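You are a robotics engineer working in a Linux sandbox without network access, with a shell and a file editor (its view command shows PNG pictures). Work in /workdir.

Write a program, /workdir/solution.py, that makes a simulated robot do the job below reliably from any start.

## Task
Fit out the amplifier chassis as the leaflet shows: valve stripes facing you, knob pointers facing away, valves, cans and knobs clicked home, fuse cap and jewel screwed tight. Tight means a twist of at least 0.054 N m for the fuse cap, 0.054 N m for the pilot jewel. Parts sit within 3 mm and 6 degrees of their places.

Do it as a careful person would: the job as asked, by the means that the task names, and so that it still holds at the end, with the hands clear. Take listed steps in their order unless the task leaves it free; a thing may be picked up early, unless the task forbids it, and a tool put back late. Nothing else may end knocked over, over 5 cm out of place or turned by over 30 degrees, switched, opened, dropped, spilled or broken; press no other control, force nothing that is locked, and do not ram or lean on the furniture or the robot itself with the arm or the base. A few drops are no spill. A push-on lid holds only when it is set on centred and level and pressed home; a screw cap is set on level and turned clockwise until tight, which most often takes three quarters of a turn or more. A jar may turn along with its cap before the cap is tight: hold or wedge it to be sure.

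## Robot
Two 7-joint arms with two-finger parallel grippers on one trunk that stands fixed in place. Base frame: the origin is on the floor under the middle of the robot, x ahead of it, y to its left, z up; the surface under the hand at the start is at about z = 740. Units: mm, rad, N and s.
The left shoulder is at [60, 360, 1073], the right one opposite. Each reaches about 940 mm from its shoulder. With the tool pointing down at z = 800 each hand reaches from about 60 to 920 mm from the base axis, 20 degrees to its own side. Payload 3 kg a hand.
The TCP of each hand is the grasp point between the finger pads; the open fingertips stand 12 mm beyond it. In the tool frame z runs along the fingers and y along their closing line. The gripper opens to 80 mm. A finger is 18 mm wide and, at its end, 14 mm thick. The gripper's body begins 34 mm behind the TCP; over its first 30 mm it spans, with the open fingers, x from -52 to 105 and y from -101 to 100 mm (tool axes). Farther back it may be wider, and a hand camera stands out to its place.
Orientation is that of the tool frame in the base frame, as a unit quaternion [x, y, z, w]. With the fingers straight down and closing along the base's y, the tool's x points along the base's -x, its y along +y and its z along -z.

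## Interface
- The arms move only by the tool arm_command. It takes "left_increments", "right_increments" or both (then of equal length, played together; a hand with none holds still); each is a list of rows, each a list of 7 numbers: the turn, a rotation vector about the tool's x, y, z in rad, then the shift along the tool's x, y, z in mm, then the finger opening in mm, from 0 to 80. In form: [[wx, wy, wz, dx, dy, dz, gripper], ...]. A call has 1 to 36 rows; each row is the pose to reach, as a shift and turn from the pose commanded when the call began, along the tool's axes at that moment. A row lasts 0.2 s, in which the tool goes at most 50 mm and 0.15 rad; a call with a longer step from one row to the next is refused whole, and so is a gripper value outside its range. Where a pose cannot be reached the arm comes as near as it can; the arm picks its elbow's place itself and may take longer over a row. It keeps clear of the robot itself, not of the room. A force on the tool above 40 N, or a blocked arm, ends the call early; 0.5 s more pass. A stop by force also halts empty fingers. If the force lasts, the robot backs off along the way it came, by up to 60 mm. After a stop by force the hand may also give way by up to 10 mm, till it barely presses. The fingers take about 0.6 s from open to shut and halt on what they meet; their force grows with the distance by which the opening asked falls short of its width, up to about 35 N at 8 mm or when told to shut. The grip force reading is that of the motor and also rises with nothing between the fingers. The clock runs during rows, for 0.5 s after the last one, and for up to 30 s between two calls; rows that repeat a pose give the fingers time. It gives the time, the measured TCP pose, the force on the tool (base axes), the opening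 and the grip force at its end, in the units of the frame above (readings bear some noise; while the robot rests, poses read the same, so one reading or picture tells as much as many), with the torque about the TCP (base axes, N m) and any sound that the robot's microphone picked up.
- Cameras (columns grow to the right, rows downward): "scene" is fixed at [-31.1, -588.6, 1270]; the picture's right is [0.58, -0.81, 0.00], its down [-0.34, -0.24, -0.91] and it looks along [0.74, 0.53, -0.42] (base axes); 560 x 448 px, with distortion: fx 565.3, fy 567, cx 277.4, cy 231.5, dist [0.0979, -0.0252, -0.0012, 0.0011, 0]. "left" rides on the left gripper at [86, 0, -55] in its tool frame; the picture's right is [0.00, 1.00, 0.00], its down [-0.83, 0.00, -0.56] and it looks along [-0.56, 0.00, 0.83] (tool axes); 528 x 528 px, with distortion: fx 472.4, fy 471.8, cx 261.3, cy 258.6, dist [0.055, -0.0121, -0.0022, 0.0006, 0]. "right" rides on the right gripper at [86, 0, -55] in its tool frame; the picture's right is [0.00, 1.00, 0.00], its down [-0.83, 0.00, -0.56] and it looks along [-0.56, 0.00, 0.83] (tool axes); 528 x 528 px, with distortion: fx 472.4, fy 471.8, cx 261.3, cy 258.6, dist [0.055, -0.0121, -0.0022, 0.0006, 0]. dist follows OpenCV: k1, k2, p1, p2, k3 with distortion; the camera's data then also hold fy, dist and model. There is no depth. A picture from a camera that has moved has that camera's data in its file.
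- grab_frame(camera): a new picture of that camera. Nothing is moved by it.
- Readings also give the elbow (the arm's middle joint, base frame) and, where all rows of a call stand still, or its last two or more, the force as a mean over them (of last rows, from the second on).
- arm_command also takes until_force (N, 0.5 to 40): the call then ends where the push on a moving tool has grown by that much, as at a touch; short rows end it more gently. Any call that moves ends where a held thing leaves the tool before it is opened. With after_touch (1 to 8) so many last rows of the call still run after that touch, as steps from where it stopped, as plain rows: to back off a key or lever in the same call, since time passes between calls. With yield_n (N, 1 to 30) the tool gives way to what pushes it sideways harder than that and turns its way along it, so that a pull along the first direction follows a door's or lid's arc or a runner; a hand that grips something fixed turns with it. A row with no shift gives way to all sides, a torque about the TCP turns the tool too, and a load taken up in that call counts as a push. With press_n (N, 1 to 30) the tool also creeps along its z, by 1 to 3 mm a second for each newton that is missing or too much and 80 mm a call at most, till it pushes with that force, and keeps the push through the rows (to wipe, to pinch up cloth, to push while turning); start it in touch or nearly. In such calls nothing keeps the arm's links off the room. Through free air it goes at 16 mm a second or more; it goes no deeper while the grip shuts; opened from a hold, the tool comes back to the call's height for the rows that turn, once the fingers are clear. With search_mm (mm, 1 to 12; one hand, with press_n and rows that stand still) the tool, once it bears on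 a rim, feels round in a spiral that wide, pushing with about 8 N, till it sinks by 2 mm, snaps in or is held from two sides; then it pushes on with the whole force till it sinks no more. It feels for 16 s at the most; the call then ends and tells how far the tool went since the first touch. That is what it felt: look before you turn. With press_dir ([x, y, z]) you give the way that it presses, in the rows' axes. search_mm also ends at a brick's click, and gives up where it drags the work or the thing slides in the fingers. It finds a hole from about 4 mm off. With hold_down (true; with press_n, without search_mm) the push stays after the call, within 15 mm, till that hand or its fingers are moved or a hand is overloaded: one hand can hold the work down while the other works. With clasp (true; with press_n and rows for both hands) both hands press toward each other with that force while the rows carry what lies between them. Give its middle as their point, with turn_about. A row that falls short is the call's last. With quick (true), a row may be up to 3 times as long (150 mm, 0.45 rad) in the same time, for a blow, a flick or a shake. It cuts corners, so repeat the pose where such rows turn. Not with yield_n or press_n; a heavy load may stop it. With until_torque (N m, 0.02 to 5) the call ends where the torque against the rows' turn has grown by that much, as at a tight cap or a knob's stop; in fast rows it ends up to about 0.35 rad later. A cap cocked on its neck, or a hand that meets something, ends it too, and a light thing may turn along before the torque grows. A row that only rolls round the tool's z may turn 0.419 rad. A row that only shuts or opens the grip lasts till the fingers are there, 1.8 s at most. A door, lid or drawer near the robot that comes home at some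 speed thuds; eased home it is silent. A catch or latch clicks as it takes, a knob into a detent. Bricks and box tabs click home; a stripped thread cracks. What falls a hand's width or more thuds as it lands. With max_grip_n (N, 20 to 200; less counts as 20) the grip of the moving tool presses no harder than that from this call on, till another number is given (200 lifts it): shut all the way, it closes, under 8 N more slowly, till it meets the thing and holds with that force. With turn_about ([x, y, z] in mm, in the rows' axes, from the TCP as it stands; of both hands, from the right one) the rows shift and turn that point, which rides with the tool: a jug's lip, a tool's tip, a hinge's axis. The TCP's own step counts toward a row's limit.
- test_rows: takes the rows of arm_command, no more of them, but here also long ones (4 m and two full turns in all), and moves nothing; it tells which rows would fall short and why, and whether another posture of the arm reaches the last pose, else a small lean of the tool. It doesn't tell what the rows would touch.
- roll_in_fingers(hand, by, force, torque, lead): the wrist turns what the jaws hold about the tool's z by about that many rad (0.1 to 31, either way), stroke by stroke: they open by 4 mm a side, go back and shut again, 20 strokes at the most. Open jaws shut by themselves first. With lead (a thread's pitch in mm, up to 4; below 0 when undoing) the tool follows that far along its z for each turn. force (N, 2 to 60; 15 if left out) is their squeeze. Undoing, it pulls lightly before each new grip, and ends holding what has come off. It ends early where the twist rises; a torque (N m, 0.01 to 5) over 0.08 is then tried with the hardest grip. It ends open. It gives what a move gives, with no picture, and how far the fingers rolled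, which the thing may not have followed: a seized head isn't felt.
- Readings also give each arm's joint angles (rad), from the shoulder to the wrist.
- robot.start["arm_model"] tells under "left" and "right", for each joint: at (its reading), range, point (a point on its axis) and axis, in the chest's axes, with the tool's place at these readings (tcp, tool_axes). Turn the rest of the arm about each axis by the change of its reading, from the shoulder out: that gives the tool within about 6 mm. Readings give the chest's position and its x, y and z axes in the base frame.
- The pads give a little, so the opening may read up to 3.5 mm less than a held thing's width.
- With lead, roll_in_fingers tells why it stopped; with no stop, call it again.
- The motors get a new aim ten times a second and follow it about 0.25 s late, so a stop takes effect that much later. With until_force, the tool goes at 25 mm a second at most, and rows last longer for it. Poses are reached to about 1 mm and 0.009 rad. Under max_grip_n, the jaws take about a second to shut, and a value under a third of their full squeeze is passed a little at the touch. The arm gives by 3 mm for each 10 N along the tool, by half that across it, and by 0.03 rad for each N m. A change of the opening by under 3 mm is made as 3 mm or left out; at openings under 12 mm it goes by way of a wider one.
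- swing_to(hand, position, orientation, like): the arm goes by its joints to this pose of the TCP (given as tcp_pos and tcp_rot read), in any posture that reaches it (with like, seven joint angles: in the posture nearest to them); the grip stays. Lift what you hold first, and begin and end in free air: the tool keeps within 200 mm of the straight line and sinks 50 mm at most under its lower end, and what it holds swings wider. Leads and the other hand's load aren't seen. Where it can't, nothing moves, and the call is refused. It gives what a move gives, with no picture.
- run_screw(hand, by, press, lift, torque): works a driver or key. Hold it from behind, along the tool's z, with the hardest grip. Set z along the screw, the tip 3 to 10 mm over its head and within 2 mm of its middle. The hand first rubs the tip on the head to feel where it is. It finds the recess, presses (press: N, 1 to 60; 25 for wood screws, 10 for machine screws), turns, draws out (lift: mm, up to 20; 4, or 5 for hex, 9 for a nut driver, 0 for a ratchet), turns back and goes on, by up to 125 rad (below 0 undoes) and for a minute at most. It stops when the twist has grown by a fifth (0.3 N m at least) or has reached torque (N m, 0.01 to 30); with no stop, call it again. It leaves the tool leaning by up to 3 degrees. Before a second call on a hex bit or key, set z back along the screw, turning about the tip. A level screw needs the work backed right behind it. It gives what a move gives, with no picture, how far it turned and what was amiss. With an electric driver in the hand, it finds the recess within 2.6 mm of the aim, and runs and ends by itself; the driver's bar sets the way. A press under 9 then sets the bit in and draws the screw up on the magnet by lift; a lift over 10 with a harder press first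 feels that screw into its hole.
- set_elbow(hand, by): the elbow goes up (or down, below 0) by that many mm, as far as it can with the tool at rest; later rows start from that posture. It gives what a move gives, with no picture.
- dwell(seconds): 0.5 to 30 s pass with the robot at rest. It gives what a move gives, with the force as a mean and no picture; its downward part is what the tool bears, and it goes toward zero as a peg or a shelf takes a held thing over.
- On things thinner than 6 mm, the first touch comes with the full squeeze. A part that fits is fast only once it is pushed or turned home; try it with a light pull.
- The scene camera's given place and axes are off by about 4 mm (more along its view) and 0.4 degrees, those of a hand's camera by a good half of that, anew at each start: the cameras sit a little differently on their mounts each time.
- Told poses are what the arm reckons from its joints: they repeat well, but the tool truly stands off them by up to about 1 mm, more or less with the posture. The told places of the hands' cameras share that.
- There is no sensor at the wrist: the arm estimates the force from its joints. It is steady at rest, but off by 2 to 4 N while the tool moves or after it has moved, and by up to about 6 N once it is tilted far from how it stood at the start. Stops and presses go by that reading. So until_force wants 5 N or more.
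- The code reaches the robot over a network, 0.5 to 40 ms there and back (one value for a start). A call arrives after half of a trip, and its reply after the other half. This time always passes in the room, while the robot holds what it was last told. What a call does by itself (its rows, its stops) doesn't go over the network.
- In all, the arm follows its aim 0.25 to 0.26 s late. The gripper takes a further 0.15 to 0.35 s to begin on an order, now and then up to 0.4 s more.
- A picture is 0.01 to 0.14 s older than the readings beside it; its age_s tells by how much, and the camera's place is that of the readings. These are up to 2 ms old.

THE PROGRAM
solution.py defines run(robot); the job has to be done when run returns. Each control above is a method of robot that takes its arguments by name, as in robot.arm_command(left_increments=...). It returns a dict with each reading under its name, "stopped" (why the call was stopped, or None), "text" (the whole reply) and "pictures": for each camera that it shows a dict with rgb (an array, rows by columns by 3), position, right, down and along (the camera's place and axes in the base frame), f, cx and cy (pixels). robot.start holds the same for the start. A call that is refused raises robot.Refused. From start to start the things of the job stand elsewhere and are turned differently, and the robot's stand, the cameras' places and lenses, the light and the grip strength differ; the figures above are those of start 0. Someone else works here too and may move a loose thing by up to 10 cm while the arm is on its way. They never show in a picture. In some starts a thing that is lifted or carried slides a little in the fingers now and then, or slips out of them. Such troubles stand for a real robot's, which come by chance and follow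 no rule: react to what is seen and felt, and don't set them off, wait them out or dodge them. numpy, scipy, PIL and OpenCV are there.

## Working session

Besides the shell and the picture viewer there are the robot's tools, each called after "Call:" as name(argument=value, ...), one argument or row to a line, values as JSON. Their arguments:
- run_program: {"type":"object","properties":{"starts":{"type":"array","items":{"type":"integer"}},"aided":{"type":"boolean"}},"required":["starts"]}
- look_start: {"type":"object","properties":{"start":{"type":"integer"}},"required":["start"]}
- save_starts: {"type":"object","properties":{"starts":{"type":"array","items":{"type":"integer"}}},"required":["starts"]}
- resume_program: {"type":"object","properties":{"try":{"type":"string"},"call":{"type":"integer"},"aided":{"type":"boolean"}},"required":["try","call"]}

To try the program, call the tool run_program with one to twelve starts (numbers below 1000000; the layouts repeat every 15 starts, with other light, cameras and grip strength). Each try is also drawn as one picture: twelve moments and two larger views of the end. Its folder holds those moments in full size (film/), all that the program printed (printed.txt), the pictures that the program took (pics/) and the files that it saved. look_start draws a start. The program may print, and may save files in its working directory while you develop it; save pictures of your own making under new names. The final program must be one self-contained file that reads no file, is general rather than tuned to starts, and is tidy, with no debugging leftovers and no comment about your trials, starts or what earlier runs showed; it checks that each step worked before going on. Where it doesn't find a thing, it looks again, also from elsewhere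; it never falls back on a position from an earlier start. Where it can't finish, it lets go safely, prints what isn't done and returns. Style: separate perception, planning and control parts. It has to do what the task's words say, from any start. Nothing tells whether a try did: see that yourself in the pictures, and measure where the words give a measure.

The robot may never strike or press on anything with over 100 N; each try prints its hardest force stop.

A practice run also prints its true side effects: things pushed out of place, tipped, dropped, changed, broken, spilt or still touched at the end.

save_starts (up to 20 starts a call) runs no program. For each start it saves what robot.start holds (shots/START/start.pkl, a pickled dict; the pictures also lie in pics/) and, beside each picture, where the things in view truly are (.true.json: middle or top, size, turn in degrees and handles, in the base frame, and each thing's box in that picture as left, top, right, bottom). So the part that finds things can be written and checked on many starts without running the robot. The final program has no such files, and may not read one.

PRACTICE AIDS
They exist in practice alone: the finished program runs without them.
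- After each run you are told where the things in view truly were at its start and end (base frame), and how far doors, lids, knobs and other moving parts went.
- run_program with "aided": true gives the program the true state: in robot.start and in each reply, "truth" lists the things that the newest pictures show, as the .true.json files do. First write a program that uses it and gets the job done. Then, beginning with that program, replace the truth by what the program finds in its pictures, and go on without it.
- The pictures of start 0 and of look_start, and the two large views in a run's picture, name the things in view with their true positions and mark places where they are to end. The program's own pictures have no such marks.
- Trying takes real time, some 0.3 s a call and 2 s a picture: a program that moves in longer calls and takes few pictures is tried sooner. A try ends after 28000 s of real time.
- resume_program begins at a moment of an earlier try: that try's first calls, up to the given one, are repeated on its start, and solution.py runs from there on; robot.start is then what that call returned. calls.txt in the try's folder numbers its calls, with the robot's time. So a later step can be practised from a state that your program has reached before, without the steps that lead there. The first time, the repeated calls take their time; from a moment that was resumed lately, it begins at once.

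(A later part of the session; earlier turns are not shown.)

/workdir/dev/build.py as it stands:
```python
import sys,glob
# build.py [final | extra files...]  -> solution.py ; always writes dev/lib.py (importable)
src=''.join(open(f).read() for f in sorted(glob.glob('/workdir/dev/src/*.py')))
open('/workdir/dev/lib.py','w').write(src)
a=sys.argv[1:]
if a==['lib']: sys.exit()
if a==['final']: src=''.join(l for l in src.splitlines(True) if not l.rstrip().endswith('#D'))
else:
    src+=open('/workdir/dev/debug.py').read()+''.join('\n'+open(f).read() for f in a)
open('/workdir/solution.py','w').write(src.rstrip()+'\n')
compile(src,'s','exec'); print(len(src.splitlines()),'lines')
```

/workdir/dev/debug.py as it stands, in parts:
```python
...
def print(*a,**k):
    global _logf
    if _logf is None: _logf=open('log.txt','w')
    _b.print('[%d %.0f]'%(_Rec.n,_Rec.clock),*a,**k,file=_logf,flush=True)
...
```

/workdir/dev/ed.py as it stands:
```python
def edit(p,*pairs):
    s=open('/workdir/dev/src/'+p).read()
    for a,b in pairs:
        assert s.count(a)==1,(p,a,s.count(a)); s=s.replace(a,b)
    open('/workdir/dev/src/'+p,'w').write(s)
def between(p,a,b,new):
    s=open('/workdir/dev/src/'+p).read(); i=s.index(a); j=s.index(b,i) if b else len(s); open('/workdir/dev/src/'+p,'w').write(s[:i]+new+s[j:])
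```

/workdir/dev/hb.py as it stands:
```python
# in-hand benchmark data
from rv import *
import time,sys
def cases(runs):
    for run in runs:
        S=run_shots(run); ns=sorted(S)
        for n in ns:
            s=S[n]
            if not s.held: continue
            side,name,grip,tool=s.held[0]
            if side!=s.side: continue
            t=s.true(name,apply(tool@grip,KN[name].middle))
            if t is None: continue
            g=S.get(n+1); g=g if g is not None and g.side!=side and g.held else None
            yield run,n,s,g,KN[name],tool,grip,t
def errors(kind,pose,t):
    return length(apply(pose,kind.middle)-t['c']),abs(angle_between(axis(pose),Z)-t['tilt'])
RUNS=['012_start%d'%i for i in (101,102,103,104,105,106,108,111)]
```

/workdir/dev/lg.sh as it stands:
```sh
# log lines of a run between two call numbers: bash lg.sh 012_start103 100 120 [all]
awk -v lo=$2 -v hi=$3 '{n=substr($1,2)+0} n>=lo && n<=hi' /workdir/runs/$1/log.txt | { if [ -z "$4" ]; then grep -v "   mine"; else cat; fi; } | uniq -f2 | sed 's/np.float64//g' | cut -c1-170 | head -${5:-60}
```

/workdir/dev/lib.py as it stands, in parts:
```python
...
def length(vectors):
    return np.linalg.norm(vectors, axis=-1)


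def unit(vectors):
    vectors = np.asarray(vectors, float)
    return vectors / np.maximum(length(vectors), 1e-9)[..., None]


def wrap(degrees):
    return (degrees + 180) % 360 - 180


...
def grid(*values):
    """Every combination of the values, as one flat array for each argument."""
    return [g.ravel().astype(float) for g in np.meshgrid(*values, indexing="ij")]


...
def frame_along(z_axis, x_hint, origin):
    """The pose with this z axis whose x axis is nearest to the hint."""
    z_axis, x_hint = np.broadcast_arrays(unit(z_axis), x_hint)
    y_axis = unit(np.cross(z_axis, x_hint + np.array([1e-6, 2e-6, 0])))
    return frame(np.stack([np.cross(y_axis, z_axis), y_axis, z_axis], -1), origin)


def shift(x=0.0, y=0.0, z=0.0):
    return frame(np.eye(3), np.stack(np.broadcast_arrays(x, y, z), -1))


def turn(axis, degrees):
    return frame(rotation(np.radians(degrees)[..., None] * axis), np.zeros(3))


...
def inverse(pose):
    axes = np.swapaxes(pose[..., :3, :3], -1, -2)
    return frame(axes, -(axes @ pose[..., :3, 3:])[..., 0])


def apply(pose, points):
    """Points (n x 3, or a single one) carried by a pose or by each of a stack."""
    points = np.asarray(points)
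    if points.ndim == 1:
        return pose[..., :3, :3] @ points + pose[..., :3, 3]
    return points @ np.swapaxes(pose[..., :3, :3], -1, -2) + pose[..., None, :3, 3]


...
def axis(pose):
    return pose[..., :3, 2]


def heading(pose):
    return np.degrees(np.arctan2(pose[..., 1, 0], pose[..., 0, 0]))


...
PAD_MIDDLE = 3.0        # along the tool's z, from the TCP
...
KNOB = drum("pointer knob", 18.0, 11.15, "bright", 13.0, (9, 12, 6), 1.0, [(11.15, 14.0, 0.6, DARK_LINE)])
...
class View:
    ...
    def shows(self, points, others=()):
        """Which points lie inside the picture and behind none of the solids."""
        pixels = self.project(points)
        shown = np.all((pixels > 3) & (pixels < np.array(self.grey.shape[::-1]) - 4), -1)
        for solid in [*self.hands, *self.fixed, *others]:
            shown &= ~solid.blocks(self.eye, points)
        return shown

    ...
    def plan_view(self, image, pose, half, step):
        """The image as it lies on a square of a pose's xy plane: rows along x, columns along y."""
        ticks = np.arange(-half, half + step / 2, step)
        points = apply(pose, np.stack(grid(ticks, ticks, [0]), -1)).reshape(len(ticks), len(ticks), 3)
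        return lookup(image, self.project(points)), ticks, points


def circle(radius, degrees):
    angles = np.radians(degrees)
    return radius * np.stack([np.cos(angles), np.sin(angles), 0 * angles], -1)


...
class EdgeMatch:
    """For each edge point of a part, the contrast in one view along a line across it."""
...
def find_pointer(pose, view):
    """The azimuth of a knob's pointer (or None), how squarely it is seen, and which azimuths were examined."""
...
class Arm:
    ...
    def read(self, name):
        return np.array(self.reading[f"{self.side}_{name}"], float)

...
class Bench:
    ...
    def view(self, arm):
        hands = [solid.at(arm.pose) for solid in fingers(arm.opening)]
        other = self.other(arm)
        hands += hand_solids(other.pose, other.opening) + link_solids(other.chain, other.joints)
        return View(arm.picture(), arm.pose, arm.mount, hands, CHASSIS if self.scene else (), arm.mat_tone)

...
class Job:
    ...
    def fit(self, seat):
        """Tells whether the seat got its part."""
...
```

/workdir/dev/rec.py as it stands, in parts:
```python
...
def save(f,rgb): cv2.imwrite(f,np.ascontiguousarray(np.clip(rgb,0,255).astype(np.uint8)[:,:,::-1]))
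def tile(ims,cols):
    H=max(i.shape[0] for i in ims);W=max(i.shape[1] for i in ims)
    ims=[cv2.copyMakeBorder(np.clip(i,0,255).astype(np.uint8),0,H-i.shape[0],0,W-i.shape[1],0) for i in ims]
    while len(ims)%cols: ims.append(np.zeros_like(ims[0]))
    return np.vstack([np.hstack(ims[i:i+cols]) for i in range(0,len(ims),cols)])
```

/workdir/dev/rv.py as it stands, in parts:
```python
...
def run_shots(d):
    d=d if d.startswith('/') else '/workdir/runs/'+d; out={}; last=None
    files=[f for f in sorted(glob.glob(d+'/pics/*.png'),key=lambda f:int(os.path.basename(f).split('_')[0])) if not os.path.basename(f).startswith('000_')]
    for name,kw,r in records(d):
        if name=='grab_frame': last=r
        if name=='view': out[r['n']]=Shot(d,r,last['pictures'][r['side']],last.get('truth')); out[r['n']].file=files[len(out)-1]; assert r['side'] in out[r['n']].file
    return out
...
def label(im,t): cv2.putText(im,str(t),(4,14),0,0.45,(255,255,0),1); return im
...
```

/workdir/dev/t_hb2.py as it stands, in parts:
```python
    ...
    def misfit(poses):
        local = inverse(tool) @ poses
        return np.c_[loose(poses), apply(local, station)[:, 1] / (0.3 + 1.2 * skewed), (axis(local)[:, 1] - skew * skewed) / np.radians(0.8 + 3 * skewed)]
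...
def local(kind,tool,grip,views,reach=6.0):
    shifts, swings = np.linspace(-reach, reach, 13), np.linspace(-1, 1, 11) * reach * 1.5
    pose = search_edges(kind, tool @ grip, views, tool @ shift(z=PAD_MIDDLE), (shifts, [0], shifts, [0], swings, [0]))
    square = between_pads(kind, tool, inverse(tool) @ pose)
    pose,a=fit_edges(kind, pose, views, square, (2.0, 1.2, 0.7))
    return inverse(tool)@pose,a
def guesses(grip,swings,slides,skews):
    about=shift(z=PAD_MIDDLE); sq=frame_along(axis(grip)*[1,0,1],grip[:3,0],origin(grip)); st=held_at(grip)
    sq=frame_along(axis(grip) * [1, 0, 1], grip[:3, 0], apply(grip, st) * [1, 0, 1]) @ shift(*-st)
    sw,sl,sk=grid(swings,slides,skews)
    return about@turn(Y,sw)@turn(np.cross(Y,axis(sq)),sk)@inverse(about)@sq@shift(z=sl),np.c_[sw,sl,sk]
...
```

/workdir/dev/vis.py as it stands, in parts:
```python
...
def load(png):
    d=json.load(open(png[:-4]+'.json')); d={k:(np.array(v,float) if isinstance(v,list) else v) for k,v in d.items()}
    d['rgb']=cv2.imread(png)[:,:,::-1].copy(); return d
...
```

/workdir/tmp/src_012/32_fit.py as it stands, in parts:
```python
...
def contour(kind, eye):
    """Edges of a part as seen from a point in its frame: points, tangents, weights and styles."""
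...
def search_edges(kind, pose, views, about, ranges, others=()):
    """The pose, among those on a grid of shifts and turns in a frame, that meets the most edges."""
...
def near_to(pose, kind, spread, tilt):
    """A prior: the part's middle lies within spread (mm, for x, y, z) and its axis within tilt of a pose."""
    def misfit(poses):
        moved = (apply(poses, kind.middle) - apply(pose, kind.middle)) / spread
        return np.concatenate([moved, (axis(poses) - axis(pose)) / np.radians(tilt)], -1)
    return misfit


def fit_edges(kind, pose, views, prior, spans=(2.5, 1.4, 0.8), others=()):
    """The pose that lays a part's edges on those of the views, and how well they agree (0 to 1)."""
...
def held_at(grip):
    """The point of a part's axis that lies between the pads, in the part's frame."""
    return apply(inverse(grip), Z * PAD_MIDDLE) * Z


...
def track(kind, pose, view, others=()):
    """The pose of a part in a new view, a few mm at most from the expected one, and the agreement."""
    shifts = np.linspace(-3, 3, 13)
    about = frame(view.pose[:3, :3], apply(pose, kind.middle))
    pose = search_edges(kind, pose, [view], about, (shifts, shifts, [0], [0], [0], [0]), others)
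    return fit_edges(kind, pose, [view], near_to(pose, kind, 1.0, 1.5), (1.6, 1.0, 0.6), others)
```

```bash
cd /workdir/dev; cat > t_hb3.py <<'E'
from t_hb2 import *
def parts(kind,pose,views):
    out=[]
    for v in views:
        m=EdgeMatch(kind,pose,v,0.7,0.14,())
        out.append((m.weights @ np.exp(-(m.misfit(pose) / max(0.6, 0.9 / m.scale)) ** 2),m.expected.sum()) if len(m.points)>5 else (0,0))
    return np.array(out)
res=[]
for run,k,s,g,kind,tool,grip,t in cases(sys.argv[2:]):
    if g is None: continue
    V=[s.view(),g.view()]; f,a=local(kind,tool,grip,V[:1]); f,a=local(kind,tool,f,V)
    R=[(f,a,np.zeros(3))]
    if a<0.5:
        G,P=guesses(grip,(-45,-30,-15,0,15,30,45),(-14,0,14),(-14,-7,0,7,14))
        R+=[(*local(kind,tool,x,V),p) for x,p in zip(G,P)]
    res.append((run,k,kind.name,[(a,p,errors(kind,tool@f,t),parts(kind,tool@f,V),f) for f,a,p in R],grip))
    pickle.dump(res,open(sys.argv[1],'wb'))
E
(OMP_NUM_THREADS=1 python3 t_hb3.py ../tmp/hb_a.pkl 012_start101 012_start103 012_start105 012_start108  &) ; time OMP_NUM_THREADS=1 python3 t_hb3.py ../tmp/hb_b.pkl 012_start102 012_start104 012_start106 012_start111; sleep 5; cat > t_hb4.py <<'E'
import pickle,numpy as np
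res=pickle.load(open('../tmp/hb_a.pkl','rb'))+pickle.load(open('../tmp/hb_b.pkl','rb'))
print(len(res),'cases'); E=np.array([[r[3][0][0],*r[3][0][2]] for r in res]); ok=E[:,1]<5
print('local two-view: agree pct',np.percentile(E[ok,0],[0,5,25,50]).round(2),'err',np.percentile(E[ok,1],[50,90,100]).round(1),'tilt',np.percentile(E[ok,2],[50,90,100]).round(1),'bad agree',E[~ok,0].round(2))
for run,k,name,R,_ in res:
    if len(R)==1: continue
    out='%s %d %s local %.2f e %.1f %.1f'%(run[-3:],k,name[:4],R[0][0],*R[0][2])
    for nm,sc in (('ratio',lambda r:r[0]),('s.2',lambda r:r[3][:,0].sum()-0.2*r[3][:,1].sum()),('s.3',lambda r:r[3][:,0].sum()-0.3*r[3][:,1].sum())):
        b=max(R,key=sc); out+=' | %s %.2f e %.1f %.1f'%(nm,b[0],*b[2])
    b=min(R,key=lambda r:r[2][0]+r[2][1]/2); out+=' | best %.2f e %.1f %.1f'%(b[0],*b[2])
    print(out)
E
python3 t_hb4.py
```

```text
217 cases
local two-view: agree pct [0.31 0.38 0.47 0.52] err [1.3 2.4 4.9] tilt [0.5 1.4 5.3] bad agree [0.33 0.36 0.37 0.34 0.36 0.33 0.33 0.37 0.26 0.23 0.4  0.29 0.29 0.3
 0.29 0.28 0.28 0.28]
101 110 powe local 0.47 e 1.4 5.2 | ratio 0.48 e 1.1 4.5 | s.2 0.48 e 1.1 4.5 | s.3 0.48 e 1.1 4.5 | best 0.43 e 3.0 0.3
101 114 powe local 0.48 e 0.8 0.9 | ratio 0.48 e 0.8 0.9 | s.2 0.48 e 0.8 0.9 | s.3 0.48 e 0.8 0.9 | best 0.48 e 0.8 0.9
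101 144 powe local 0.46 e 1.5 0.1 | ratio 0.47 e 1.9 0.3 | s.2 0.47 e 1.9 0.3 | s.3 0.47 e 1.9 0.3 | best 0.46 e 1.5 0.1
101 200 powe local 0.44 e 1.6 1.3 | ratio 0.44 e 1.6 1.3 | s.2 0.44 e 1.6 1.3 | s.3 0.44 e 1.6 1.3 | best 0.44 e 1.6 1.3
101 204 powe local 0.44 e 1.5 1.5 | ratio 0.44 e 1.5 1.5 | s.2 0.44 e 1.5 1.5 | s.3 0.44 e 1.5 1.5 | best 0.44 e 1.5 1.5
101 208 powe local 0.45 e 1.6 1.6 | ratio 0.45 e 1.6 2.0 | s.2 0.45 e 1.6 2.0 | s.3 0.45 e 1.6 2.0 | best 0.45 e 1.6 1.6
101 256 powe local 0.49 e 0.8 0.1 | ratio 0.49 e 0.8 0.1 | s.2 0.48 e 0.7 0.1 | s.3 0.48 e 0.7 0.1 | best 0.48 e 0.7 0.1
101 260 powe local 0.50 e 1.6 0.1 | ratio 0.50 e 1.6 0.1 | s.2 0.50 e 1.5 0.1 | s.3 0.50 e 1.5 0.1 | best 0.50 e 1.5 0.1
101 314 rect local 0.33 e 6.3 5.7 | ratio 0.40 e 1.2 0.8 | s.2 0.40 e 1.2 0.8 | s.3 0.40 e 1.2 0.8 | best 0.40 e 1.2 0.8
101 329 rect local 0.36 e 15.7 18.2 | ratio 0.37 e 15.1 17.3 | s.2 0.37 e 15.1 17.3 | s.3 0.37 e 15.1 17.3 | best 0.27 e 4.7 0.1
101 337 rect local 0.37 e 22.9 24.9 | ratio 0.37 e 22.9 24.9 | s.2 0.37 e 2.8 0.9 | s.3 0.37 e 22.9 24.9 | best 0.37 e 2.8 0.9
101 343 rect local 0.34 e 18.0 27.0 | ratio 0.39 e 35.9 18.6 | s.2 0.35 e 12.5 25.6 | s.3 0.39 e 35.9 18.6 | best 0.27 e 4.6 0.9
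101 349 rect local 0.36 e 24.3 22.1 | ratio 0.37 e 2.3 3.4 | s.2 0.37 e 2.3 3.4 | s.3 0.37 e 2.3 3.4 | best 0.37 e 2.3 3.4
101 355 rect local 0.33 e 17.7 25.4 | ratio 0.36 e 36.2 17.5 | s.2 0.32 e 7.4 3.2 | s.3 0.36 e 36.2 17.5 | best 0.32 e 7.4 3.2
101 368 rect local 0.33 e 17.8 49.8 | ratio 0.62 e 1.1 0.1 | s.2 0.62 e 1.1 0.1 | s.3 0.62 e 1.1 0.1 | best 0.62 e 1.1 0.1
101 381 rect local 0.37 e 17.8 52.5 | ratio 0.45 e 2.4 5.0 | s.2 0.45 e 2.4 5.0 | s.3 0.45 e 2.4 5.0 | best 0.45 e 2.4 5.0
101 387 rect local 0.26 e 15.3 21.6 | ratio 0.47 e 4.0 3.9 | s.2 0.47 e 4.0 3.9 | s.3 0.47 e 4.0 3.9 | best 0.47 e 4.0 3.9
101 400 rect local 0.23 e 15.4 32.9 | ratio 0.41 e 5.7 5.4 | s.2 0.41 e 5.7 5.4 | s.3 0.41 e 5.7 5.4 | best 0.35 e 2.8 2.1
101 411 rect local 0.40 e 19.6 37.3 | ratio 0.46 e 4.2 4.8 | s.2 0.46 e 4.2 4.8 | s.3 0.46 e 4.2 4.8 | best 0.26 e 2.8 3.6
101 693 scre local 0.39 e 1.5 0.1 | ratio 0.40 e 3.7 0.1 | s.2 0.40 e 3.7 0.1 | s.3 0.40 e 3.7 0.1 | best 0.39 e 1.5 0.1
103 66 powe local 0.43 e 0.5 0.3 | ratio 0.43 e 0.6 0.3 | s.2 0.43 e 0.5 0.3 | s.3 0.43 e 0.5 0.3 | best 0.43 e 0.5 0.3
103 70 powe local 0.36 e 1.0 0.3 | ratio 0.36 e 1.0 0.3 | s.2 0.36 e 1.0 0.3 | s.3 0.36 e 1.0 0.3 | best 0.36 e 1.0 0.3
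103 74 powe local 0.37 e 1.0 0.2 | ratio 0.37 e 1.0 0.2 | s.2 0.36 e 1.0 0.2 | s.3 0.36 e 1.0 0.2 | best 0.37 e 1.0 0.2
103 104 powe local 0.37 e 1.2 1.3 | ratio 0.45 e 1.1 0.1 | s.2 0.45 e 1.1 0.1 | s.3 0.45 e 1.1 0.1 | best 0.45 e 1.1 0.1
103 125 powe local 0.48 e 0.8 0.5 | ratio 0.48 e 0.8 0.5 | s.2 0.48 e 0.8 0.5 | s.3 0.48 e 0.8 0.5 | best 0.48 e 0.8 0.5
103 182 powe local 0.42 e 2.5 0.9 | ratio 0.49 e 1.7 0.5 | s.2 0.49 e 1.7 0.5 | s.3 0.49 e 1.7 0.5 | best 0.49 e 1.7 0.5
103 186 powe local 0.47 e 1.5 0.5 | ratio 0.47 e 1.5 0.5 | s.2 0.47 e 1.5 0.5 | s.3 0.47 e 1.5 0.5 | best 0.44 e 1.4 0.6
103 227 powe local 0.48 e 0.5 0.3 | ratio 0.49 e 0.5 0.3 | s.2 0.49 e 0.5 0.3 | s.3 0.49 e 0.5 0.3 | best 0.49 e 0.5 0.3
103 276 powe local 0.42 e 1.6 0.4 | ratio 0.44 e 1.7 0.2 | s.2 0.44 e 1.7 0.2 | s.3 0.44 e 1.7 0.2 | best 0.42 e 1.6 0.4
103 291 powe local 0.39 e 2.3 0.7 | ratio 0.39 e 2.3 0.7 | s.2 0.39 e 2.3 0.7 | s.3 0.39 e 2.3 0.7 | best 0.39 e 2.3 0.7
103 332 rect local 0.45 e 1.2 1.1 | ratio 0.45 e 1.3 1.0 | s.2 0.45 e 1.3 1.0 | s.3 0.45 e 1.3 1.0 | best 0.45 e 1.2 1.1
105 116 powe local 0.46 e 1.2 0.8 | ratio 0.49 e 2.1 0.3 | s.2 0.49 e 2.1 0.3 | s.3 0.49 e 2.1 0.3 | best 0.46 e 1.2 0.8
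105 120 powe local 0.47 e 0.9 0.2 | ratio 0.47 e 0.9 0.2 | s.2 0.47 e 0.9 0.2 | s.3 0.47 e 0.9 0.2 | best 0.47 e 0.9 0.2
105 162 powe local 0.48 e 1.7 1.0 | ratio 0.48 e 1.7 1.0 | s.2 0.48 e 1.7 0.9 | s.3 0.48 e 1.7 0.9 | best 0.48 e 1.7 0.9
105 166 powe local 0.46 e 1.4 0.9 | ratio 0.46 e 1.6 0.9 | s.2 0.46 e 1.4 0.8 | s.3 0.46 e 1.4 0.8 | best 0.46 e 1.4 0.8
105 278 prea local 0.48 e 2.4 2.1 | ratio 0.48 e 2.4 2.1 | s.2 0.42 e 12.9 3.2 | s.3 0.48 e 2.4 2.1 | best 0.46 e 1.9 1.4
105 282 prea local 0.45 e 2.0 0.6 | ratio 0.45 e 2.0 0.6 | s.2 0.45 e 2.0 0.6 | s.3 0.45 e 2.0 0.6 | best 0.44 e 1.9 0.6
108 70 powe local 0.49 e 1.2 0.3 | ratio 0.50 e 1.0 0.3 | s.2 0.50 e 1.0 0.3 | s.3 0.50 e 1.0 0.3 | best 0.50 e 1.0 0.3
108 113 powe local 0.42 e 1.5 2.2 | ratio 0.42 e 1.5 2.2 | s.2 0.40 e 8.5 0.7 | s.3 0.40 e 8.5 0.7 | best 0.42 e 1.5 2.2
108 117 powe local 0.44 e 0.4 0.1 | ratio 0.44 e 0.4 0.1 | s.2 0.44 e 0.4 0.1 | s.3 0.44 e 0.4 0.1 | best 0.44 e 0.4 0.1
108 163 powe local 0.42 e 0.8 0.3 | ratio 0.43 e 1.6 0.2 | s.2 0.43 e 1.6 0.2 | s.3 0.43 e 1.6 0.2 | best 0.42 e 0.8 0.3
108 167 powe local 0.46 e 0.7 0.1 | ratio 0.46 e 0.7 0.1 | s.2 0.46 e 0.7 0.1 | s.3 0.46 e 0.7 0.1 | best 0.46 e 0.7 0.1
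108 249 rect local 0.50 e 1.9 0.5 | ratio 0.50 e 1.8 0.4 | s.2 0.50 e 1.8 0.4 | s.3 0.50 e 1.8 0.4 | best 0.50 e 1.8 0.4
108 264 rect local 0.49 e 2.6 0.5 | ratio 0.49 e 2.6 0.5 | s.2 0.49 e 2.6 0.5 | s.3 0.49 e 2.6 0.5 | best 0.49 e 2.6 0.5
108 309 prea local 0.47 e 2.0 1.7 | ratio 0.47 e 2.0 1.8 | s.2 0.47 e 2.0 1.8 | s.3 0.47 e 2.0 1.8 | best 0.47 e 2.0 1.7
108 438 scre local 0.45 e 1.4 0.0 | ratio 0.45 e 1.4 0.0 | s.2 0.45 e 1.4 0.0 | s.3 0.45 e 1.4 0.0 | best 0.45 e 1.4 0.0
108 464 scre local 0.48 e 1.2 0.2 | ratio 0.49 e 2.0 0.8 | s.2 0.49 e 2.0 0.8 | s.3 0.49 e 2.0 0.8 | best 0.48 e 1.2 0.2
108 490 scre local 0.50 e 1.8 0.2 | ratio 0.50 e 1.8 0.2 | s.2 0.50 e 1.8 0.2 | s.3 0.50 e 1.8 0.2 | best 0.49 e 1.7 0.2
108 542 scre local 0.50 e 1.9 0.1 | ratio 0.50 e 1.9 0.1 | s.2 0.50 e 1.9 0.1 | s.3 0.50 e 1.9 0.1 | best 0.50 e 1.9 0.0
108 568 scre local 0.47 e 1.5 0.6 | ratio 0.47 e 1.3 0.5 | s.2 0.47 e 1.5 0.6 | s.3 0.47 e 1.5 0.6 | best 0.47 e 1.3 0.5
108 592 scre local 0.48 e 1.2 0.6 | ratio 0.49 e 0.6 0.6 | s.2 0.48 e 1.2 0.6 | s.3 0.49 e 0.6 0.6 | best 0.49 e 0.6 0.6
108 615 scre local 0.49 e 1.7 0.6 | ratio 0.49 e 1.7 0.6 | s.2 0.49 e 1.7 0.6 | s.3 0.49 e 1.7 0.6 | best 0.44 e 0.4 0.4
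102 92 powe local 0.46 e 2.6 0.5 | ratio 0.46 e 2.6 0.5 | s.2 0.46 e 2.6 0.5 | s.3 0.46 e 2.6 0.5 | best 0.43 e 2.0 1.0
102 100 powe local 0.47 e 2.1 0.3 | ratio 0.47 e 2.4 0.7 | s.2 0.47 e 2.4 0.7 | s.3 0.47 e 2.4 0.7 | best 0.47 e 2.1 0.3
102 115 powe local 0.49 e 2.2 0.5 | ratio 0.49 e 2.2 0.5 | s.2 0.49 e 2.2 0.5 | s.3 0.49 e 2.2 0.5 | best 0.49 e 2.2 0.5
102 172 powe local 0.37 e 4.9 3.5 | ratio 0.41 e 1.7 1.9 | s.2 0.41 e 1.7 1.9 | s.3 0.41 e 1.7 1.9 | best 0.41 e 1.7 1.9
102 210 powe local 0.49 e 1.7 0.1 | ratio 0.50 e 1.7 0.1 | s.2 0.50 e 1.7 0.1 | s.3 0.50 e 1.7 0.1 | best 0.50 e 1.7 0.1
102 290 rect local 0.45 e 0.7 0.8 | ratio 0.46 e 0.7 0.7 | s.2 0.46 e 0.7 0.7 | s.3 0.46 e 0.7 0.7 | best 0.46 e 0.7 0.7
102 294 rect local 0.49 e 0.8 0.5 | ratio 0.49 e 0.8 0.5 | s.2 0.49 e 0.8 0.5 | s.3 0.49 e 0.8 0.5 | best 0.48 e 0.6 0.5
102 366 prea local 0.46 e 3.6 0.1 | ratio 0.48 e 2.3 0.4 | s.2 0.48 e 2.3 0.4 | s.3 0.48 e 2.3 0.4 | best 0.48 e 2.3 0.4
104 68 powe local 0.48 e 1.4 0.5 | ratio 0.48 e 1.4 0.5 | s.2 0.48 e 1.4 0.5 | s.3 0.48 e 1.4 0.5 | best 0.48 e 1.4 0.5
104 72 powe local 0.48 e 0.7 0.5 | ratio 0.48 e 0.7 0.5 | s.2 0.48 e 0.7 0.5 | s.3 0.48 e 0.7 0.5 | best 0.48 e 0.7 0.5
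104 121 powe local 0.42 e 1.0 0.3 | ratio 0.43 e 1.1 0.1 | s.2 0.43 e 1.1 0.1 | s.3 0.43 e 1.1 0.1 | best 0.43 e 1.1 0.1
104 162 powe local 0.42 e 1.0 0.9 | ratio 0.42 e 1.0 0.9 | s.2 0.42 e 1.0 0.9 | s.3 0.42 e 1.0 0.9 | best 0.41 e 1.0 0.3
104 166 powe local 0.48 e 0.9 0.5 | ratio 0.49 e 0.9 0.5 | s.2 0.48 e 0.9 0.5 | s.3 0.48 e 0.9 0.5 | best 0.28 e 1.1 0.0
104 222 powe local 0.38 e 3.7 1.1 | ratio 0.41 e 1.6 0.6 | s.2 0.41 e 1.6 0.6 | s.3 0.41 e 1.6 0.6 | best 0.41 e 1.6 0.6
104 226 powe local 0.47 e 0.7 0.1 | ratio 0.47 e 0.7 0.1 | s.2 0.47 e 0.7 0.1 | s.3 0.47 e 0.7 0.1 | best 0.47 e 0.7 0.1
104 241 powe local 0.47 e 2.2 0.4 | ratio 0.47 e 2.2 0.4 | s.2 0.47 e 2.2 0.4 | s.3 0.47 e 2.2 0.4 | best 0.42 e 1.3 0.3
104 258 powe local 0.44 e 1.4 0.2 | ratio 0.45 e 1.4 0.2 | s.2 0.45 e 1.4 0.2 | s.3 0.45 e 1.4 0.2 | best 0.44 e 1.4 0.2
104 297 rect local 0.50 e 0.7 0.7 | ratio 0.50 e 0.7 0.7 | s.2 0.50 e 0.7 0.7 | s.3 0.50 e 0.7 0.7 | best 0.49 e 0.2 0.5
104 301 rect local 0.48 e 0.5 0.8 | ratio 0.48 e 0.5 0.8 | s.2 0.48 e 0.5 0.8 | s.3 0.48 e 0.5 0.8 | best 0.48 e 0.3 0.8
104 346 prea local 0.43 e 0.9 0.6 | ratio 0.44 e 0.9 0.1 | s.2 0.44 e 0.9 0.1 | s.3 0.44 e 0.9 0.1 | best 0.44 e 0.9 0.1
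104 395 prea local 0.48 e 2.7 0.7 | ratio 0.57 e 1.3 0.2 | s.2 0.57 e 1.3 0.2 | s.3 0.57 e 1.3 0.2 | best 0.57 e 1.3 0.2
106 67 powe local 0.36 e 1.7 1.4 | ratio 0.36 e 1.7 1.4 | s.2 0.36 e 1.7 1.4 | s.3 0.36 e 1.7 1.4 | best 0.35 e 0.9 0.3
106 71 powe local 0.42 e 2.1 0.4 | ratio 0.42 e 2.1 0.4 | s.2 0.42 e 2.1 0.4 | s.3 0.42 e 2.1 0.4 | best 0.42 e 2.1 0.4
106 138 powe local 0.47 e 1.8 0.7 | ratio 0.47 e 1.8 0.7 | s.2 0.47 e 1.8 0.7 | s.3 0.47 e 1.8 0.7 | best 0.43 e 0.9 1.0
106 142 powe local 0.43 e 2.0 0.8 | ratio 0.43 e 2.0 0.8 | s.2 0.43 e 2.0 0.8 | s.3 0.43 e 2.0 0.8 | best 0.43 e 2.0 0.8
106 162 powe local 0.41 e 2.0 0.3 | ratio 0.41 e 1.8 0.6 | s.2 0.41 e 1.8 0.6 | s.3 0.41 e 1.8 0.6 | best 0.41 e 1.8 0.6
106 219 powe local 0.50 e 0.7 0.4 | ratio 0.50 e 0.7 0.4 | s.2 0.50 e 0.7 0.4 | s.3 0.50 e 0.7 0.4 | best 0.50 e 0.7 0.4
106 223 powe local 0.35 e 4.0 5.3 | ratio 0.45 e 0.9 0.2 | s.2 0.45 e 0.9 0.2 | s.3 0.45 e 0.9 0.2 | best 0.45 e 0.9 0.2
106 227 powe local 0.34 e 3.2 0.7 | ratio 0.39 e 3.6 2.8 | s.2 0.39 e 3.6 2.8 | s.3 0.39 e 3.6 2.8 | best 0.34 e 3.2 0.7
106 266 rect local 0.47 e 0.6 0.9 | ratio 0.52 e 1.6 0.7 | s.2 0.52 e 1.6 0.7 | s.3 0.52 e 1.6 0.7 | best 0.47 e 0.6 0.9
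106 314 prea local 0.41 e 1.4 1.4 | ratio 0.51 e 1.6 0.3 | s.2 0.51 e 1.6 0.3 | s.3 0.51 e 1.6 0.3 | best 0.51 e 1.6 0.3
106 318 prea local 0.42 e 1.9 0.5 | ratio 0.42 e 1.9 0.5 | s.2 0.42 e 1.9 0.5 | s.3 0.42 e 1.9 0.5 | best 0.30 e 1.5 1.0
106 322 prea local 0.41 e 1.5 0.5 | ratio 0.41 e 1.6 0.5 | s.2 0.41 e 1.6 0.5 | s.3 0.41 e 1.6 0.5 | best 0.41 e 1.5 0.5
106 364 prea local 0.49 e 1.3 0.5 | ratio 0.50 e 0.8 0.1 | s.2 0.50 e 0.8 0.1 | s.3 0.50 e 0.8 0.1 | best 0.50 e 0.8 0.1
106 405 prea local 0.47 e 1.7 1.4 | ratio 0.47 e 1.7 1.4 | s.2 0.47 e 1.6 1.3 | s.3 0.47 e 1.6 1.3 | best 0.36 e 1.9 0.0
106 447 prea local 0.46 e 1.9 0.2 | ratio 0.46 e 1.9 0.2 | s.2 0.46 e 4.0 0.4 | s.3 0.46 e 4.0 0.4 | best 0.44 e 1.5 0.3
106 461 prea local 0.43 e 0.9 0.6 | ratio 0.47 e 2.4 2.2 | s.2 0.47 e 2.4 2.2 | s.3 0.47 e 2.4 2.2 | best 0.43 e 0.9 0.6
106 535 prea local 0.47 e 2.1 0.4 | ratio 0.52 e 1.4 0.1 | s.2 0.52 e 1.4 0.1 | s.3 0.52 e 1.4 0.1 | best 0.52 e 1.4 0.1
111 113 powe local 0.49 e 1.3 0.9 | ratio 0.49 e 1.3 0.9 | s.2 0.49 e 1.3 0.9 | s.3 0.49 e 1.3 0.9 | best 0.49 e 1.3 0.9
111 197 powe local 0.29 e 19.8 21.7 | ratio 0.40 e 1.9 1.7 | s.2 0.40 e 1.9 1.7 | s.3 0.40 e 1.9 1.7 | best 0.35 e 1.5 0.8
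111 203 powe local 0.29 e 18.3 12.4 | ratio 0.33 e 62.1 41.8 | s.2 0.31 e 13.5 11.6 | s.3 0.33 e 62.1 41.8 | best 0.26 e 4.1 3.1
111 207 powe local 0.30 e 15.7 10.2 | ratio 0.31 e 18.6 15.1 | s.2 0.31 e 8.8 5.8 | s.3 0.31 e 8.8 5.8 | best 0.26 e 6.4 0.1
111 213 powe local 0.29 e 18.0 14.0 | ratio 0.36 e 1.8 1.7 | s.2 0.36 e 1.8 1.7 | s.3 0.36 e 1.8 1.7 | best 0.36 e 1.8 1.7
111 219 powe local 0.28 e 19.3 0.7 | ratio 0.34 e 3.9 4.7 | s.2 0.34 e 4.2 4.7 | s.3 0.34 e 4.2 4.7 | best 0.34 e 3.9 4.7
111 225 powe local 0.28 e 15.3 10.3 | ratio 0.36 e 3.4 3.0 | s.2 0.36 e 3.4 3.0 | s.3 0.36 e 3.4 3.0 | best 0.30 e 2.5 3.6
111 232 powe local 0.28 e 15.0 5.6 | ratio 0.33 e 22.4 14.2 | s.2 0.32 e 3.4 4.3 | s.3 0.33 e 22.4 14.2 | best 0.32 e 3.4 4.3
111 238 powe local 0.31 e 4.6 3.5 | ratio 0.32 e 19.9 4.7 | s.2 0.31 e 9.2 2.7 | s.3 0.32 e 19.9 4.7 | best 0.29 e 4.0 2.2
111 242 powe local 0.31 e 4.1 4.0 | ratio 0.33 e 2.0 4.1 | s.2 0.33 e 2.0 4.1 | s.3 0.33 e 2.0 4.1 | best 0.29 e 1.6 4.3
111 246 powe local 0.34 e 2.2 3.9 | ratio 0.34 e 1.9 4.2 | s.2 0.34 e 2.2 3.9 | s.3 0.34 e 1.9 4.2 | best 0.34 e 1.9 4.2
111 262 powe local 0.49 e 2.1 2.8 | ratio 0.51 e 2.8 3.0 | s.2 0.51 e 2.8 3.0 | s.3 0.51 e 2.8 3.0 | best 0.41 e 3.0 0.0
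111 274 powe local 0.50 e 0.9 0.1 | ratio 0.50 e 0.9 0.1 | s.2 0.50 e 0.7 0.2 | s.3 0.50 e 0.7 0.2 | best 0.50 e 0.7 0.2
111 459 prea local 0.47 e 1.4 0.6 | ratio 0.47 e 1.4 0.6 | s.2 0.47 e 1.5 0.5 | s.3 0.47 e 1.5 0.5 | best 0.47 e 1.4 0.6
real	7m55.186s
user	7m43.485s
sys	0m7.050s
```

```bash
cd /workdir/dev; cat > t_seat.py <<'E'
import re,glob,sys
for f in sorted(sum([glob.glob('/workdir/runs/%s*/log.txt'%a) for a in sys.argv[1:]],[])):
    L=open(f).read().split('\n'); out=[]
    for i,l in enumerate(L):
        m=re.match(r'\[(\d+) \d+\] SEATED (\w+) (\w+).*agree ([\d.]+) off \[(.*?)\] tilt ([\d.]+) yaw (\S+)',l)
        if m and m[3] in('valve','knob'):
            t=re.search(r'true yaw (\S+)',L[i+1]); out.append('%s%s:%s/%s'%(m[3][0],m[1],m[7],t[1][:-2] if t else '?'))
    print(f.split('/')[-2][-3:],' '.join(out))
E
python3 t_seat.py 012; grep -h "left the\|is not where\|been moved" ../runs/01[123]*/log.txt | cut -c1-150
```

```text
100 
101 v92:0.3/-90 v182:-0.3/-90 v237:0.7/-90 v284:0.6/-90 v473:-0.1/-90 v544:0.3/-90 v634:-0.0/-90
102 v73:-0.1/-90 v154:0.4/-90 v193:0.5/-90 v271:0.5/-90 v315:-0.0/-90 v348:0.2/-90 v476:-0.1/-90 k864:-2.6/-92 k888:-1.0/-90 k913:2.1/-88 k961:0.2/-90
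103 v161:-0.3/-90 v209:-0.2/-90 v256:-0.5/-90 v313:0.2/-90
104 v96:-0.0/-90 v144:0.6/-90 v188:0.6/-90 v281:0.6/-90 v326:0.2/-90 v376:0.5/-90
105 v98:0.9/-90 v145:0.4/-90 v194:-0.2/-90 v222:-0.5/-90 v261:0.1/-90 v311:0.5/-90 v387:-0.0/-90 k765:0.6/-90 k790:-4.9/-90 k804:-3.1/-90 k849:2.2/-88 k876:1.6/-90
106 v93:-0.0/-91 v120:0.1/-91 v200:-0.6/-91 v248:0.6/-91 v298:-0.0/-91 v428:1.2/-91
107 
108 v94:0.1/-90 v146:0.7/-90 v205:0.6/-90 v231:-0.5/-90 v288:-0.1/-90 v337:0.8/-90 v406:0.6/-90
109 
110 
111 v90:0.3/-90 v140:1.0/-90 v166:-0.2/-90 v308:0.1/-90 v354:0.5/-90 v403:-0.0/-90 v486:0.5/-90 k917:5.4/-86
[1551 2187] screening can at (-10, 60): the screening can has been moved
[1559 2213] screening can at (-10, 60): the screening can has been moved
[887 1369] preamp valve at (-10, 140): the preamp valve has been moved
[1171 2052] screening can at (-10, 140): the screening can has been moved
[1175 2067] screening can at (-10, 140): the screening can has been moved
[423 707] power valve at (62, -28): the power valve has been moved
[853 1445]    >> arm_command ['stopped in row 6 (left hand): the held thing left the tool; the commanded pose is now the measured one']
[853 1445] preamp valve at (-10, 60): the preamp valve left the left hand
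[434 995] rectifier valve at (-10, -56): the rectifier valve has been moved
[575 1291]    >> arm_command ['stopped in row 6 (left hand): the held thing left the tool; the commanded pose is now the measured one']
[575 1291] preamp valve at (-10, 60): the preamp valve left the left hand
[1017 2129] pointer knob at (-72, 155): the pointer knob has been moved
```

```bash
cd /workdir/dev; bash lg.sh 012_start102 845 1000 all 200 | grep -v "take\|descent\|pressing\|heard" | cut -c1-150 | head -70
```

```text
[845 1680] track agree 0.47 colour 0.37 moved [-0.7  0.8  0.4]
[852 1689] grip right agree 0.60 moved [ 0. -0. -0.] 0.3 deg s13 p-1 r120
[852 1689]    mine pointer [-131.5 -359.4   26.6] ax [-0.0, -0.01, 1.0] mk 96 | err [-0.2  0.2 -0.5] true yaw 7.0 tilt 0 my tilt 0
[854 1695] grip right agree 0.58 moved [-0. -0. -0.] 0.2 deg s13 p-1 r119
[854 1695]    mine pointer [-74.3 155.2  35.9] ax [-0.0, 0.0, 1.0] mk -1 | err [-0.1 -0.1 -0.2] true yaw -89.0 tilt 0 my tilt 0
[859 1702] touch at 1.4 nudge (0, 0) [-0.2  1.7  4.9]
[864 1709] SEATED pointer knob at (-72, 155) agree 0.52 off [ 0.2 -0.1  0.6] tilt 0.3 yaw -2.6
[864 1709]    mine pointer [-71.8 154.9  10.6] ax [-0.0, -0.0, 1.0] mk -3 | err [ 0.5 -0.4  0.5] true yaw -92.0 tilt 0 my tilt 0
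[864 1709] ===== pointer knob at (-72, 97)
[868 1723]    mine pointer [-167.  -318.7  -44. ] ax [0.0, 0.0, 1.0] mk -26 | err [ 0.1 -0.2 -0.1] true yaw -118.0 tilt 0 my tilt 0
[868 1723] PICK ('right', 's13 p0 r0', (36.3), 'cost 1.2 effort 0.0')
[871 1727] track agree 0.44 colour 0.28 moved [ 0.2 -0.4  0.3]
[877 1736] grip right agree 0.68 moved [-0.  -0.1 -0. ] 0.1 deg s14 p0 r0
[877 1736]    mine pointer [-167.  -319.3   25.8] ax [0.0, 0.0, 1.0] mk -28 | err [ 0.2 -0.7 -0.3] true yaw -118.0 tilt 0 my tilt 0
[879 1740] grip right agree 0.64 moved [-0. -0. -0.] 0.1 deg s14 p-0 r3
[879 1740]    mine pointer [-69.8  97.2  36.7] ax [-0.01, -0.0, 1.0] mk -0 | err [ 0.5 -0.1  0.5] true yaw -90.0 tilt 0 my tilt 0
[883 1746] touch at 1.8 nudge (0, 0) [0.2 0.1 5.9]
[888 1753] SEATED pointer knob at (-72, 97) agree 0.50 off [0.6 0.  0.1] tilt 0.4 yaw -1.0
[888 1753]    mine pointer [-71.4  97.   10.1] ax [-0.0, -0.01, 1.0] mk -1 | err [ 0.9 -0.3 -0. ] true yaw -90.0 tilt 0 my tilt 0
[888 1753] ===== pointer knob at (-72, 39)
[892 1763]    mine pointer [-153.3  -97.6  -44. ] ax [0.0, -0.0, 1.0] mk -70 | err [ 0.4 -0.  -0.1] true yaw -159.0 tilt 0 my tilt 0
[892 1763] PICK ('left', 's18 p0 r-120', (36.3), 'cost 2.1 effort 0.0')
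[896 1777] track agree 0.52 colour 0.38 moved [-0.1 -1.3  0.5]
[902 1785] grip left agree 0.57 moved [-0.1 -0.1 -0. ] 0.1 deg s17 p-0 r-120
[902 1785]    mine pointer [-153.8  -98.9   26.7] ax [-0.0, 0.01, 1.0] mk -69 | err [-0.5 -0.2  0.6] true yaw -159.0 tilt 0 my tilt 0
[904 1789] grip left agree 0.60 moved [0. 0. 0.] 0.4 deg s17 p0 r-120
[904 1789]    mine pointer [-71.4  38.6  35.6] ax [0.0, 0.01, 1.0] mk -0 | err [ 0.1 -0.8  0.5] true yaw -89.0 tilt 0 my tilt 1
[908 1795] touch at 1.3 nudge (0, 0) [-1.5  1.6  4.1]
[913 1803] SEATED pointer knob at (-72, 39) agree 0.48 off [-0.  -0.5  0.3] tilt 0.3 yaw 2.1
[913 1803]    mine pointer [-72.   38.5  10.3] ax [0.01, 0.0, 1.0] mk 2 | err [ 0.5 -0.8  0.2] true yaw -88.0 tilt 0 my tilt 0
[913 1803] ===== pointer knob at (-72, -19)
[917 1814]    mine pointer [-198.6 -232.9  -54.4] ax [-1.0, 0.02, 0.0] mk -91 | err [ 1.3 -1.4 -0.6] true yaw -92.0 tilt 90 my tilt 90
[917 1814] PICK ('left', 's13 p-62 r-133', (36.3), 'cost 5.9 effort 2.5')
[920 1823] track agree 0.44 colour 0.17 moved [-0.3 -0.4  0.4]
[927 1832] grip left agree 0.62 moved [ 0.  -0.   0.1] 1.9 deg s13 p-60 r-133
[927 1832]    mine pointer [-199.1 -233.7   15.5] ax [-1.0, 0.04, 0.03] mk -91 | err [-0.9  0.1  0.4] true yaw -92.0 tilt 91 my tilt 88
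[929 1840] grip left agree 0.56 moved [ 0.8  0.1 -1.5] 1.5 deg s11 p-58 r-133
[929 1840]    mine pointer [119.2 339.9  -5.6] ax [0.05, -0.14, 0.99] mk 54 | err [-0.1  1.3  2.3] true yaw -28.0 tilt 12 my tilt 9
[940 1860]    mine pointer [119.8 340.5 -44. ] ax [0.0, 0.0, 1.0] mk 60 | err [-0.3 -0.4 -0.1] true yaw -29.0 tilt 0 my tilt 0
[940 1860] PICK ('left', 's13 p0 r0', (36.3), 'cost 1.2 effort 0.0')
[943 1865] track agree 0.48 colour 0.20 moved [-0.2  1.1 -0.1]
[950 1875] grip left agree 0.64 moved [-0.3 -0.1 -0.4] 0.5 deg s13 p-1 r-0
[950 1875]    mine pointer [119.  341.6  25.9] ax [0.01, 0.01, 1.0] mk 62 | err [0.7 1.1 0.8] true yaw -29.0 tilt 1 my tilt 1
[952 1880] grip left agree 0.62 moved [0.1 0.  0. ] 0.6 deg s13 p-0 r-2
[952 1880]    mine pointer [-71.  -20.   35.7] ax [-0.01, 0.0, 1.0] mk 0 | err [1.4 0.6 1.6] true yaw -90.0 tilt 1 my tilt 1
[956 1885] touch at 1.4 nudge (0, 0) [1.1 0.9 4. ]
[961 1893] SEATED pointer knob at (-72, -19) agree 0.47 off [0.6 0.1 0. ] tilt 0.3 yaw 0.2
[961 1893]    mine pointer [-71.4 -18.9  10. ] ax [-0.0, -0.0, 1.0] mk 0 | err [ 1.2 -0.2 -0.1] true yaw -90.0 tilt 0 my tilt 0
[962 1899] All parts are fitted.
[962 1899] real 4678 cpu 178
```

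```bash
cd /workdir/dev; cat > t_kn.py <<'E'
from rv import *
import re,sys
def knob_cases():
    for run in ['012_start102','012_start105','012_start111','011_start0','011_start5','011_start9']+sys.argv[1:]:
        L=open('/workdir/runs/%s/log.txt'%run).read().split('\n')
        if not any('knob' in l and '=====' in l for l in L): continue
        S=run_shots(run)
        for i,l in enumerate(L):
            m=re.match(r'\[(\d+) \d+\] (SEATED pointer knob at \((-?\d+), (-?\d+)\)|grip)',l)
            if not m or 'mine pointer' not in L[i+1]: continue
            s=S[int(m[1])]; v=s.view()
            if m[2]=='grip':
                _,_,grip,tool=s.held[0]; pose=tool@fit_in_hand(KNOB,tool,grip,[v])[0]
            else: pose=track(KNOB,shift(int(m[3]),int(m[4]),1),v)[0]
            t=s.true('pointer knob',apply(pose,KNOB.middle))
            if t is None or t['tilt']>5: continue
            C=[c for c in s.truth if c['name']=='amplifier chassis']
            yield run,int(m[1]),m[2][:4],v,pose,wrap(t['yaw']+90+heading(s.base))
if __name__=='__main__':
    ims=[]; D=[]
    for run,n,what,v,pose,true in knob_cases():
        pose=pose@turn(Z,true-heading(pose)); D.append((run,n,what,v.rgb.astype(np.uint8),v.pose,v.focal,v.centre,v.lens,v.hands,pose))
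        a=find_pointer(pose,v)[0]
        im,_,_=v.plan_view(v.rgb,pose@shift(z=18),13,0.15); im=im.astype(np.uint8).copy()
        cv2.circle(im,(87,87),2,(0,255,0),-1); cv2.circle(im,(87,87),int(10.15/.15),(0,255,0),1)
        ims.append(label(im,'%s %d %s'%(run[-3:],n,'%.1f'%a if a is not None else None)))
    pickle.dump(D,open('../tmp/knobs.pkl','wb')); save('../tmp/m.png',tile(ims,9))
E
python3 - <<'E'
from ed import *
between('32_fit.py','def between_pads','def track(','''def squared(grip):
    """The nearest grip in which the part lies square to the pads and midway between them."""
    station = held_at(grip)
    return frame_along(axis(grip) * [1, 0, 1], grip[:3, 0], apply(grip, station) * [1, 0, 1]) @ shift(*-station)


def between_pads(kind, tool, grip):
    """A prior: the part lies near a grip and between the pads, square to them unless the grip is clearly skewed."""
    loose, station, skewed = near_to(tool @ grip, kind, 4.0, 8.0), held_at(grip), abs(axis(grip)[1]) > 0.04
    skew, aside, askew = (axis(grip)[1], 1.5, 3.8) if skewed else (0.0, 0.3, 0.8)

    def misfit(poses):
        local = inverse(tool) @ poses
        return np.c_[loose(poses), apply(local, station)[:, 1] / aside, (axis(local)[:, 1] - skew) / np.radians(askew)]
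    return misfit


def fit_near_grip(kind, tool, grip, views):
    """The grip in which views show a held part, within some mm of a guess, and the agreement.

    A single view tells the distance of a short piece poorly: that is kept as guessed, unless the part has clearly moved."""
    shifts, swings = np.linspace(-6, 6, 13), np.linspace(-9, 9, 11)
    pose = search_edges(kind, tool @ grip, views, tool @ shift(z=PAD_MIDDLE), (shifts, [0], shifts, [0], swings, [0]))
    held = between_pads(kind, tool, inverse(tool) @ pose)
    pose, agreement = fit_edges(kind, pose, views, held, (2.0, 1.2, 0.7))
    view, *further = views
    edges = contour(kind, apply(inverse(pose), view.eye))[0]
    edges = edges[view.shows(apply(pose, edges))]
    if further or len(edges) < 6:
        return inverse(tool) @ pose, agreement * bool(further)
    sight, station = unit(apply(pose, edges.mean(0)) - view.eye), held_at(grip)
    moved = apply(pose, station) - apply(tool @ grip, station)
    seen_within, expected_within = 0.5 if np.ptp(edges[:, 2]) > 50 else 2.0, 0.8 + length(np.cross(moved, sight))
    pose = shift(*-sight * (moved @ sight) / (1 + (expected_within / seen_within) ** 2)) @ pose
    depth = apply(pose, station) @ sight

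    def prior(poses):
        return np.c_[held(poses), (apply(poses, station) @ sight - depth) / 0.1]

    return inverse(tool) @ fit_edges(kind, pose, views, prior, (1.0, 0.6))[0], agreement


def fit_in_hand(kind, tool, grip, views):
    """The grip in which views show a held part, and the agreement.

    If the expected grip agrees poorly, those into which the part may have slid are tried: more of them with two views."""
    expected = fit_near_grip(kind, tool, grip, views)
    poor, widest, skews = (0.45, 45, (-14, -7, 0, 7, 14)) if len(views) > 1 else (0.26, 30, [0])
    if expected[1] > poor:
        return expected
    swing, slide, skew = grid(np.arange(-widest, widest + 1, 15), (-14, 0, 14), skews)
    about, square = shift(z=PAD_MIDDLE), squared(grip)
    guesses = about @ turn(Y, swing) @ turn(np.cross(Y, axis(square)), skew) @ inverse(about) @ square @ shift(z=slide)
    slid = max((fit_near_grip(kind, tool, guess, views) for guess in guesses), key=lambda fit: fit[1])
    return slid if slid[1] > expected[1] + 0.1 / len(views) ** 1.5 else expected


''')
E
sed -n '/^def between/,/^$/p' ed.py; python3 build.py lib; rm -f ../tmp/m.png; python3 t_kn.py
```

```text
def between(p,a,b,new):
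    s=open('/workdir/dev/src/'+p).read(); i=s.index(a); j=s.index(b,i) if b else len(s); open('/workdir/dev/src/'+p,'w').write(s[:i]+new+s[j:])
```

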